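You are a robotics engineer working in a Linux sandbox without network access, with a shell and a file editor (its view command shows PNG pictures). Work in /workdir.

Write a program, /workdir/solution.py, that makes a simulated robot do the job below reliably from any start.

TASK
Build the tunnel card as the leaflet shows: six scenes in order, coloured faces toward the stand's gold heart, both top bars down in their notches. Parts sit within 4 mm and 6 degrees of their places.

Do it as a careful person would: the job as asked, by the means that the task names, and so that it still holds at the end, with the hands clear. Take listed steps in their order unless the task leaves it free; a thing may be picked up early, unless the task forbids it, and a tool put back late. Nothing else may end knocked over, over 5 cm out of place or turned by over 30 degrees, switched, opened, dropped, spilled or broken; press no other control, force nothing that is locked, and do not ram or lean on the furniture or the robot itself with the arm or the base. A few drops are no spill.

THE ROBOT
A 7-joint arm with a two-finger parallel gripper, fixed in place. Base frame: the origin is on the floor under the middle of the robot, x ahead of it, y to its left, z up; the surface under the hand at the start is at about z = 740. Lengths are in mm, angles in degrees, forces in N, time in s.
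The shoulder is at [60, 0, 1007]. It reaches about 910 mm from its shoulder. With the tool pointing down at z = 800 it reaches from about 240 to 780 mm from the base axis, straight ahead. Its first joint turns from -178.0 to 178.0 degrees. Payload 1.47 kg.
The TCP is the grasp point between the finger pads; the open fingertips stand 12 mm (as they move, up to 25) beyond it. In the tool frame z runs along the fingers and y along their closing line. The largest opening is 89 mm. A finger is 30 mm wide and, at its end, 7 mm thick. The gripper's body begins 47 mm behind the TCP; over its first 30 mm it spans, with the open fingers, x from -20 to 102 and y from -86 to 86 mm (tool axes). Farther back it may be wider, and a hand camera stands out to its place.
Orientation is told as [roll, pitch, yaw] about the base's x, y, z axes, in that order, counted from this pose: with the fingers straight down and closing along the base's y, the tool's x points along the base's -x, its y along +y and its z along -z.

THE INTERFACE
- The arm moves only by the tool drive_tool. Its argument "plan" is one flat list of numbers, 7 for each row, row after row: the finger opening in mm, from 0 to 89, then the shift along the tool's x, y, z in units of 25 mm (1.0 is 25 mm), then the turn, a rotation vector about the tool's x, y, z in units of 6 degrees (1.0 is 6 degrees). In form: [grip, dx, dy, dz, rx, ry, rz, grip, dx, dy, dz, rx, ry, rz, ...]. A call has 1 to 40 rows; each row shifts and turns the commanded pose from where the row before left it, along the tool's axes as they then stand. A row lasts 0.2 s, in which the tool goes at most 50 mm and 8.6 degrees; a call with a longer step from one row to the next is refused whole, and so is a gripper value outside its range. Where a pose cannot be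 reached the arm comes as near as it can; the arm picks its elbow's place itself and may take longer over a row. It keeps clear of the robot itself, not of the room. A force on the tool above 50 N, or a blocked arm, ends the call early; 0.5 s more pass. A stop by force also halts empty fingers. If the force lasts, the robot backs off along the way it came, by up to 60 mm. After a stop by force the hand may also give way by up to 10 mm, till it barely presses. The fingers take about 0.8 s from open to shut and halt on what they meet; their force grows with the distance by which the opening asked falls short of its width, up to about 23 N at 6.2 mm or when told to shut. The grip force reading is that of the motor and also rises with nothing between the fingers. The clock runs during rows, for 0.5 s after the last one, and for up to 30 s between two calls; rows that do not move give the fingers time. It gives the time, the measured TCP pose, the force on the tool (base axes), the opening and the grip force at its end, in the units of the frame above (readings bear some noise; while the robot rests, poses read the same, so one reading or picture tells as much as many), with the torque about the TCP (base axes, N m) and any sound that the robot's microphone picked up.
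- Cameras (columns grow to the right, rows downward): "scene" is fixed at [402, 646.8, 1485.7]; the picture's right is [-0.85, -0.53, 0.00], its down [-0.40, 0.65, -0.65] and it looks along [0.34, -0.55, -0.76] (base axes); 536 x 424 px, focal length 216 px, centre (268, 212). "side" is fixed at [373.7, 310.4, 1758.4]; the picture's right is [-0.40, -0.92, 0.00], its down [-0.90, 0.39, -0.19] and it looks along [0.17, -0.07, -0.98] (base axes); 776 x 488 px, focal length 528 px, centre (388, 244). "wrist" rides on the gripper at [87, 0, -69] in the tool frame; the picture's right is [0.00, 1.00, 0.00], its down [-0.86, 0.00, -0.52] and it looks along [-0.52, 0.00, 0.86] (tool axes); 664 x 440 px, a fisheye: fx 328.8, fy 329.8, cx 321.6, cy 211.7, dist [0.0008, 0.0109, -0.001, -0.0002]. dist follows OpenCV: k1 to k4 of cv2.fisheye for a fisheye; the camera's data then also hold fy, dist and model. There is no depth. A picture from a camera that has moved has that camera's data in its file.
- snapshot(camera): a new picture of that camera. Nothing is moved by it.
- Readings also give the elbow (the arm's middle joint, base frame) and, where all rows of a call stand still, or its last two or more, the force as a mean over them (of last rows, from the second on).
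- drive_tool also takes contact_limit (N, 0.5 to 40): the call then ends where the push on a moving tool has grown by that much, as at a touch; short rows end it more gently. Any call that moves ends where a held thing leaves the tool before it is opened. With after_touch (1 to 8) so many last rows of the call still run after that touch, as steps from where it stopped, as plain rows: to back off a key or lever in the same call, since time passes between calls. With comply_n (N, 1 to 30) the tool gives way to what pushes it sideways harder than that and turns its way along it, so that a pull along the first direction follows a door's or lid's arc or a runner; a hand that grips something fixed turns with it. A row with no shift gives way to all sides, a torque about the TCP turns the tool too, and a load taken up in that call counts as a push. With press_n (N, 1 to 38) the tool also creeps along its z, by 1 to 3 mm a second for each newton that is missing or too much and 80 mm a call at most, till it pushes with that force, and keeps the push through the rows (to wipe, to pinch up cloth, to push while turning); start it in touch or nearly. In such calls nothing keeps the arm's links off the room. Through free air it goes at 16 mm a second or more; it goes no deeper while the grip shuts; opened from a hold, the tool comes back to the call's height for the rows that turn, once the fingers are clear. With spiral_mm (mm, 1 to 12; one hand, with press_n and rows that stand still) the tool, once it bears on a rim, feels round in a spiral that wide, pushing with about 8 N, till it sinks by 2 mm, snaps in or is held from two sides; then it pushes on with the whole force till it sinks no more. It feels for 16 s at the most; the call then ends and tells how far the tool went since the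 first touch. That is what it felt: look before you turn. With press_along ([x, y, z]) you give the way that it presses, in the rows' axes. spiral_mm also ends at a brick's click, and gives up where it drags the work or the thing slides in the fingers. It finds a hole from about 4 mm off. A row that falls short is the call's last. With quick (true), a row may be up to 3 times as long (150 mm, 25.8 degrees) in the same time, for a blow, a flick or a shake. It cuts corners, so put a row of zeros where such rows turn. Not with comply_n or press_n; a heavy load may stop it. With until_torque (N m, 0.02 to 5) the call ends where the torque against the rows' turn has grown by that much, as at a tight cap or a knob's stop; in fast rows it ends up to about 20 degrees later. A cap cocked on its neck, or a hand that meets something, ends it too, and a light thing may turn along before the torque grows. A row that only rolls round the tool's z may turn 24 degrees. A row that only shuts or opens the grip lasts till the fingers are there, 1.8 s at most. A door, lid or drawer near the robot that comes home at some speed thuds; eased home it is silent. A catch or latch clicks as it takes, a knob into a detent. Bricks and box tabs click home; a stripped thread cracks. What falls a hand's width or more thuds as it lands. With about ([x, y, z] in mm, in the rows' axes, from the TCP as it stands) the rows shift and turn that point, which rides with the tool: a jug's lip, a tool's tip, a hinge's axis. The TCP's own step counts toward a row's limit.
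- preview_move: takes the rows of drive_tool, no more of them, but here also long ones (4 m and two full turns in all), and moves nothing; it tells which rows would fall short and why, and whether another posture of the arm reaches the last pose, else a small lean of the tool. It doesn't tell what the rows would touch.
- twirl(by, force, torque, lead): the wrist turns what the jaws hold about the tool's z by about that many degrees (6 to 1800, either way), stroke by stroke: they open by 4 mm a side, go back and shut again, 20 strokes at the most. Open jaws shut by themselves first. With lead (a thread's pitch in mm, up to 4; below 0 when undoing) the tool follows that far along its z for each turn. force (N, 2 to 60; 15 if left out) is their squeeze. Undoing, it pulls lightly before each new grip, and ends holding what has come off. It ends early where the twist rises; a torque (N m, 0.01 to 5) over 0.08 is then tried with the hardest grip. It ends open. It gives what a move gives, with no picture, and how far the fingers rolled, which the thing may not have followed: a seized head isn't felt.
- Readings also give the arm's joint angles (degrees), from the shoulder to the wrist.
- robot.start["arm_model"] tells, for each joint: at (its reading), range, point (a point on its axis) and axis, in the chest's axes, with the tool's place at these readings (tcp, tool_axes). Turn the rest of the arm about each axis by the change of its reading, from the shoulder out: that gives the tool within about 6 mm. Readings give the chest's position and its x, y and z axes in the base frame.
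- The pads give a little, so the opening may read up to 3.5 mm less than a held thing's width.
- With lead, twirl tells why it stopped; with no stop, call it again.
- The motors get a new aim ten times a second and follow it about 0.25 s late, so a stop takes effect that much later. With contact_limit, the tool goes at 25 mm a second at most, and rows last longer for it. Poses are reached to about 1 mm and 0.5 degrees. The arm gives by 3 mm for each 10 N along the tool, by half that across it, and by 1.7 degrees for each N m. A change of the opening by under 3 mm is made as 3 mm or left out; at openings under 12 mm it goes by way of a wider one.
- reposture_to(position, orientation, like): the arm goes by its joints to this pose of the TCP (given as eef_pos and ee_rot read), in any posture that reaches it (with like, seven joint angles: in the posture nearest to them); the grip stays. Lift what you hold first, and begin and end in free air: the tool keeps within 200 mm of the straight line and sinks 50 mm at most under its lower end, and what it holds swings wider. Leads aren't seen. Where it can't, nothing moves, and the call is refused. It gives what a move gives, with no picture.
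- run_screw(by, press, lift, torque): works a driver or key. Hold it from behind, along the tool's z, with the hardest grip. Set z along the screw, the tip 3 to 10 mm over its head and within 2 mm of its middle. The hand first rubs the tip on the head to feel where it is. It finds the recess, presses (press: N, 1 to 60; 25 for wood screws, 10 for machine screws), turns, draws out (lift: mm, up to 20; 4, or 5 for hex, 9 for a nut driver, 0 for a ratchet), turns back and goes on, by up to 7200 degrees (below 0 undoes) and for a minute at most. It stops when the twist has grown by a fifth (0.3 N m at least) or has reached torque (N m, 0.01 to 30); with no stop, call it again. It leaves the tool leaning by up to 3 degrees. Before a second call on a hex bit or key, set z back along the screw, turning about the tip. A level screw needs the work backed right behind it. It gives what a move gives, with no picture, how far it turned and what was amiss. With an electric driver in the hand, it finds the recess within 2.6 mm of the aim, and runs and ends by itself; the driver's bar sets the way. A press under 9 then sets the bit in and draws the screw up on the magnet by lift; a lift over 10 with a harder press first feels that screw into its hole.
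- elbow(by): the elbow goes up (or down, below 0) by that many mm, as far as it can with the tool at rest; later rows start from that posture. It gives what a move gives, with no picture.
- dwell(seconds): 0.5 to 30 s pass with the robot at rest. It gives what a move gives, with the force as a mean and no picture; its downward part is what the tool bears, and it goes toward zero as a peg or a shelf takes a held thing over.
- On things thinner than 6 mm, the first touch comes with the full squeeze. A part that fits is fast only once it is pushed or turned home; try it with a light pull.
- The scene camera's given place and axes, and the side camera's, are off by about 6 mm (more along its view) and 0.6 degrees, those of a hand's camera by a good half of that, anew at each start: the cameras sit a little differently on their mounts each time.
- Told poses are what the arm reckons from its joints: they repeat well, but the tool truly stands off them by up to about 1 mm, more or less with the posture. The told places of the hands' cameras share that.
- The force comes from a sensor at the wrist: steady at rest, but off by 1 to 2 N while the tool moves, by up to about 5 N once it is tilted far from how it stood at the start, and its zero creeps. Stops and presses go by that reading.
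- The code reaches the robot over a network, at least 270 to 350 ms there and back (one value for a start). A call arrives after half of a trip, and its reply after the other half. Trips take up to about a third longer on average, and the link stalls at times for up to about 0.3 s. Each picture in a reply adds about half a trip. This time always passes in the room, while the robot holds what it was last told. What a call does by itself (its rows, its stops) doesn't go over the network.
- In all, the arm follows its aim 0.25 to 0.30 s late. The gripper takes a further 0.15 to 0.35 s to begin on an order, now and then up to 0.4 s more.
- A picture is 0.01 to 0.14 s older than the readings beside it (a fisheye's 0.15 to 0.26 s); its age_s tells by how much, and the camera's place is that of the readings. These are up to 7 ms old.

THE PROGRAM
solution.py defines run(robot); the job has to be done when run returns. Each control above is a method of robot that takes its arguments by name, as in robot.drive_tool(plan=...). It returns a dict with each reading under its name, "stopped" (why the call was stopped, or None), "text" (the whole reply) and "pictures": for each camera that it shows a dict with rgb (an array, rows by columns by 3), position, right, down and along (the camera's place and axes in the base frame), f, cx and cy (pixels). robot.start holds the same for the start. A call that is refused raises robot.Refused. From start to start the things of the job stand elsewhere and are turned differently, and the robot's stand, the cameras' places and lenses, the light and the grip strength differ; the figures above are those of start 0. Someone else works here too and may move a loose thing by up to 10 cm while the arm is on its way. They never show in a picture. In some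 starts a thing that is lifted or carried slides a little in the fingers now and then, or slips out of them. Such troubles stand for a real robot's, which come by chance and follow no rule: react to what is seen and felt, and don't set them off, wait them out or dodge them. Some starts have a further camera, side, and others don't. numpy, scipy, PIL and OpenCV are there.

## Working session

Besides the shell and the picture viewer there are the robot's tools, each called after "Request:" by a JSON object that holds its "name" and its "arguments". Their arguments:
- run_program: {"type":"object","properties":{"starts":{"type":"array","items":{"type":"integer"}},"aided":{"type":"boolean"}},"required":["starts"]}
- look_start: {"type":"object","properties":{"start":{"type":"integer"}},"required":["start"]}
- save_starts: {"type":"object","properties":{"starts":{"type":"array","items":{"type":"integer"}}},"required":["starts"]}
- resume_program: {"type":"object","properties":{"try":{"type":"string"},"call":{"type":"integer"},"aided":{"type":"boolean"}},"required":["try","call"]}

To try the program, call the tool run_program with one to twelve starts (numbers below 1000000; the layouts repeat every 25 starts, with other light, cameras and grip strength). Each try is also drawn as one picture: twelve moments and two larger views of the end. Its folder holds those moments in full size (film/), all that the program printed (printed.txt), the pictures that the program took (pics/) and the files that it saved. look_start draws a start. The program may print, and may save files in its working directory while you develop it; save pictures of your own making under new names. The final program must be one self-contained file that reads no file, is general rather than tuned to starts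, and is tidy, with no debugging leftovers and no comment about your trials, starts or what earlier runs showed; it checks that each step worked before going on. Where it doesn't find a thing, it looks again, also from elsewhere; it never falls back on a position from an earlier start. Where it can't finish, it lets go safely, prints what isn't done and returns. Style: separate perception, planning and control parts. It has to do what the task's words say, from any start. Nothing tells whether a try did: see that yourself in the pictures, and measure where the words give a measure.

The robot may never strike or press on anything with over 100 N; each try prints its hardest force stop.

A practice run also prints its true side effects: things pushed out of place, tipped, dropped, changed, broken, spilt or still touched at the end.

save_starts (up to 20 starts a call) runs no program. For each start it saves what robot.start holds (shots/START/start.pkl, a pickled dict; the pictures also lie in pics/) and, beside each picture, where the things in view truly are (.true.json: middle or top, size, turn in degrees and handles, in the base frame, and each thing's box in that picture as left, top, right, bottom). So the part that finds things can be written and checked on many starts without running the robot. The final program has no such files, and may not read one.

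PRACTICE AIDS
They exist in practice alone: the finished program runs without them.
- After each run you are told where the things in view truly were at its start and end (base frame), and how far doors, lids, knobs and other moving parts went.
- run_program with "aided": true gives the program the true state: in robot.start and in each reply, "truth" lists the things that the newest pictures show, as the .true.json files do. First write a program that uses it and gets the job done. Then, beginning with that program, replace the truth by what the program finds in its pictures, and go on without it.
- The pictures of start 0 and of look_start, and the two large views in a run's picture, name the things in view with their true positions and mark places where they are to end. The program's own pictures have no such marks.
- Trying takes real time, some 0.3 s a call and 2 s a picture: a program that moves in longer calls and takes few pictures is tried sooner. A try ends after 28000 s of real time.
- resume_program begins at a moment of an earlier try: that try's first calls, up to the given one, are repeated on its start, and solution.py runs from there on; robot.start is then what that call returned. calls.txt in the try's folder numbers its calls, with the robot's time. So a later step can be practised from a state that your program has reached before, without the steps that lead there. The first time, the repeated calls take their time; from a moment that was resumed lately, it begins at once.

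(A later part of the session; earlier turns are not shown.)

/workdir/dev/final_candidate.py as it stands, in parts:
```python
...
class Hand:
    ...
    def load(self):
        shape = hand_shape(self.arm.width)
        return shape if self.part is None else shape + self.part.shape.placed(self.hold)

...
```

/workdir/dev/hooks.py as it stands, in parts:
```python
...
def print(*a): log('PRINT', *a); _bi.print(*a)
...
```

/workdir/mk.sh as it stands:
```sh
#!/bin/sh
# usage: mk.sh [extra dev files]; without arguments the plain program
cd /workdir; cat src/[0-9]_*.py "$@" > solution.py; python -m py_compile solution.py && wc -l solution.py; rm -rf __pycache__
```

View /workdir/runs/045_start183/film.png

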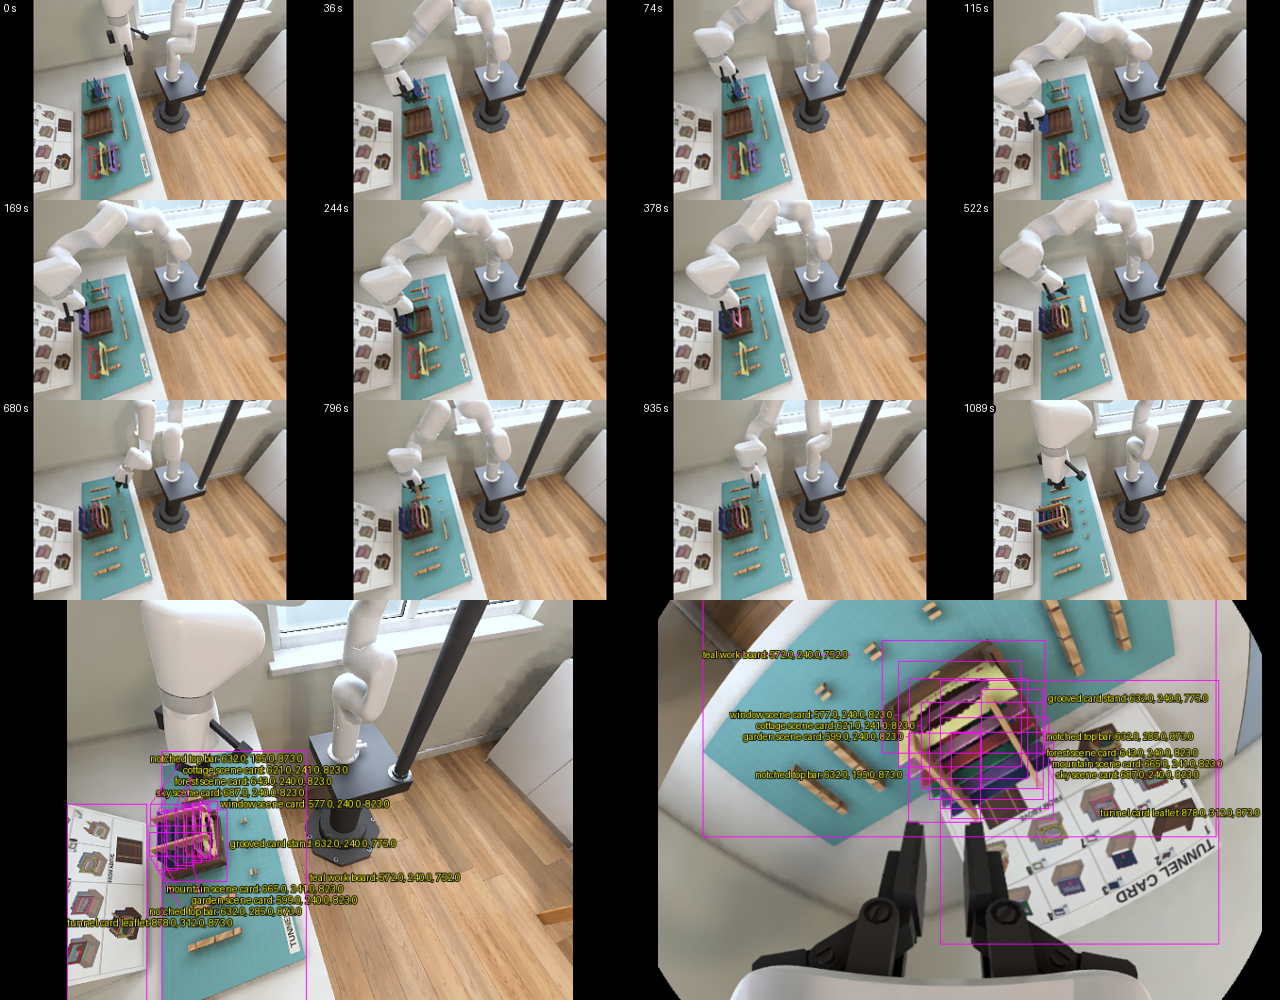

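```bash
cd /workdir && python - <<'E'
import cv2, numpy as np, json
names=['093','098','103','117','121','127','131','146','150']
ims=[]
for n in names:
    im=cv2.imread(f'runs/045_start175/pics/{n}_wrist.png')
    j=json.load(open(f'runs/045_start175/pics/{n}_wrist.json'))
    print(n, np.round(j['position'],1), np.round(j['along'],2))
    cv2.putText(im,n,(5,25),0,0.9,(255,255,255),2)
    ims.append(cv2.resize(im,None,fx=0.7,fy=0.7))
cv2.imwrite('pics/holdup175.png',np.vstack([np.hstack(ims[i:i+3]) for i in (0,3,6)]))
E
grep -n snapshot runs/045_start175/calls.txt | sed -n 1,24p | tr '\n' ';'
```

```text
093 [ 605.9  378.  1041.7] [ 0.32 -0.52 -0.8 ]
098 [ 554.1  377.6 1012.1] [ 0.52 -0.52 -0.68]
103 [ 481.1  602.6 1019.1] [ 0.32 -0.52 -0.79]
117 [562.1 583.2 938. ] [-0.   -0.28 -0.96]
121 [ 561.6  583.7 1080.1] [-0.   -0.28 -0.96]
127 [ 665.   358.7 1095.3] [-0.   -0.28 -0.96]
131 [ 665.   357.2 1004.8] [ 0.   -0.28 -0.96]
146 [ 584.4  376.7 1042.6] [ 0.32 -0.51 -0.8 ]
150 [ 570.4  152.4 1020.1] [ 0.32 -0.52 -0.79]
6:6 8.7 s snapshot;10:10 14.3 s snapshot;14:14 21.8 s snapshot;18:18 31.9 s snapshot;23:23 37.8 s snapshot;29:29 46.9 s snapshot;34:34 52.9 s snapshot;38:38 59.3 s snapshot;44:44 73.0 s snapshot;54:54 89.6 s snapshot;58:58 95.6 s snapshot;63:63 102.6 s snapshot;66:66 108.6 s snapshot;75:75 126.6 s snapshot;79:79 131.2 s snapshot;83:83 137.0 s snapshot;95:95 156.7 s snapshot;99:99 162.9 s snapshot;104:104 169.8 s snapshot;107:107 176.8 s snapshot;120:120 200.5 s snapshot;124:124 206.2 s snapshot;134:134 222.3 s snapshot;138:138 228.6 s snapshot;
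```

View /workdir/pics/holdup175.png

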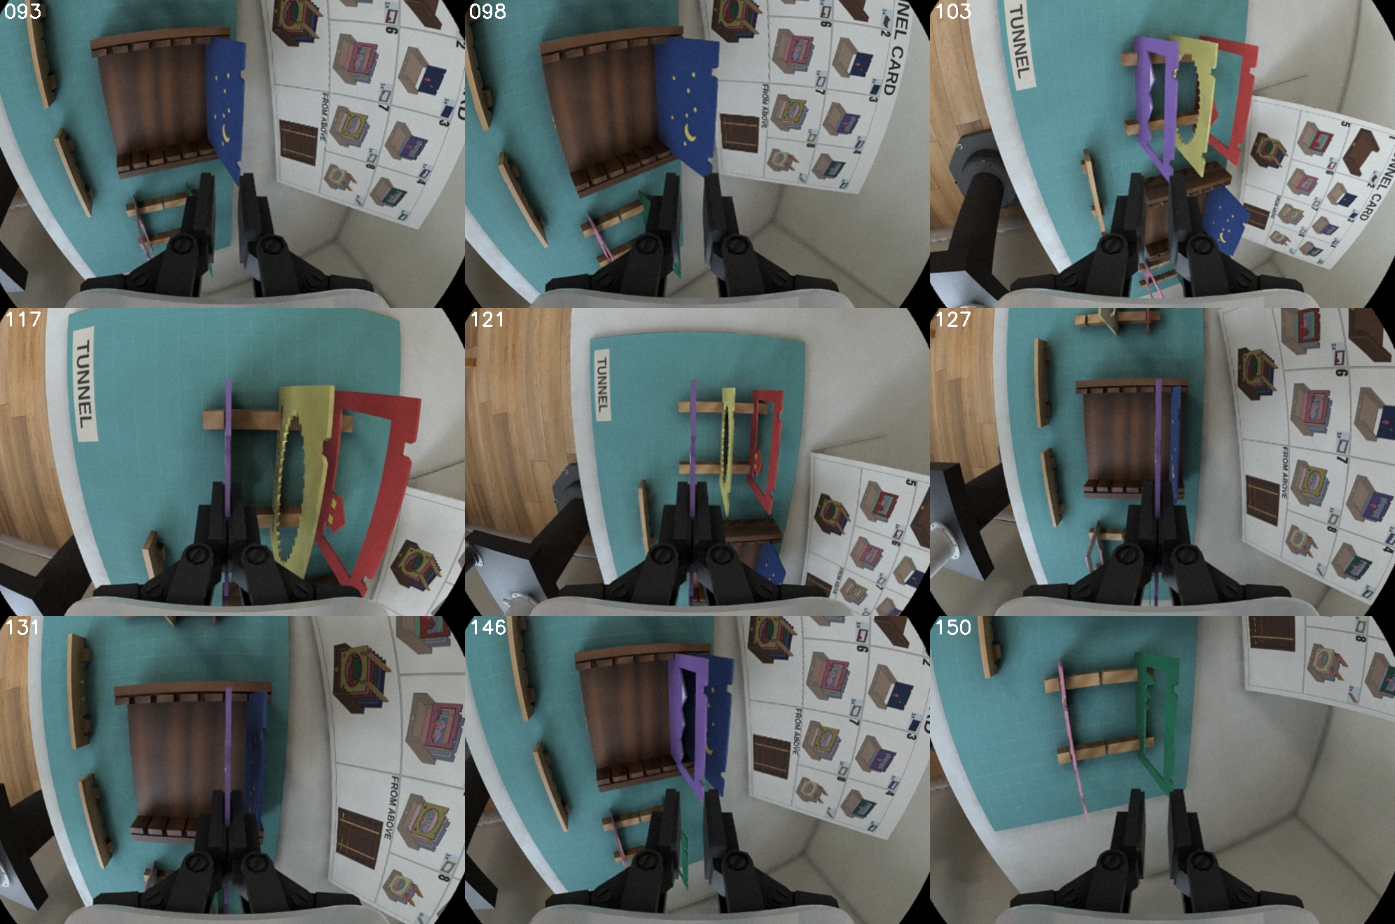

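```bash
cd /workdir && cat > solution.py <<'E'
def run(robot):
    print("stopped:", robot.start.get("stopped"))
    print(robot.start.get("text"))
E
```

```text
(no output)
```

Request:
{"name": "resume_program", "arguments": {"try": "045_start175", "call": 115}}

```text
start 175: the program ran to its end; ended at 195 s after 0 calls; force stops 0; side effects: none; picture: runs/046_start175/film.png
truly, at the start (base frame, mm): sky scene card middle [609.0, 65.0, 801.0], turned -90.0 degrees; mountain scene card middle [563.0, 515.0, 801.0], turned -90.0 degrees; forest scene card middle [654.0, 65.0, 801.0], turned -90.0 degrees; cottage scene card middle [654.0, 515.0, 801.0], turned -90.0 degrees; garden scene card middle [564.0, 65.0, 801.0], turned -90.0 degrees; window scene card middle [605.0, 515.0, 802.0], turned -90.0 degrees; notched top bar middle [487.0, 378.0, 765.0], turned 0.0 degrees; notched top bar middle [487.0, 202.0, 765.0], turned 0.0 degrees
truly, at the end (base frame, mm): sky scene card middle [688.0, 291.0, 823.0], turned -90.0 degrees; mountain scene card middle [665.0, 291.0, 823.0], turned -90.0 degrees; forest scene card middle [654.0, 65.0, 801.0], turned -90.0 degrees; cottage scene card middle [654.0, 515.0, 801.0], turned -90.0 degrees; garden scene card middle [564.0, 65.0, 801.0], turned -90.0 degrees; window scene card middle [605.0, 515.0, 802.0], turned -90.0 degrees; notched top bar middle [487.0, 378.0, 765.0], turned 0.0 degrees; notched top bar middle [487.0, 202.0, 765.0], turned 0.0 degrees; grooved card stand middle [632.0, 290.0, 775.0], turned -90.0 degrees; teal work board middle [572.0, 290.0, 752.0], turned -90.0 degrees; tunnel card leaflet middle [894.0, 303.0, 873.0], turned -79.0 degrees
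stopped: None
time: 194.8
eef_pos: [665.0, 278.9, 913.1]
ee_rot: [-0.1, 14.8, -90.1]
contact_force: [-0.3, -0.1, 0.3]
wrist_torque: [0.0, -0.05, -0.02]
gripper_width: 12.9
gripper_force: 0.0
joint angles: [13.3, 38.1, 10.5, 75.0, 8.3, 62.2, -72.1]
elbow: [273.0, 60.1, 1206.1]
joints allow a turn about the tool's z of: [260.0, -120.0]
chest position: [0.3, -0.0, 1007.1]
chest axes: [[1.0, 0.0, 0.0], [0.0, 1.0, 0.0], [0.0, 0.0, 1.0]]
```

```bash
cd /workdir && ./mk.sh && cmp solution.py runs/045_start175/solution.py && echo "restored: identical to the tested file"
```

```text
1848 solution.py
restored: identical to the tested file
```

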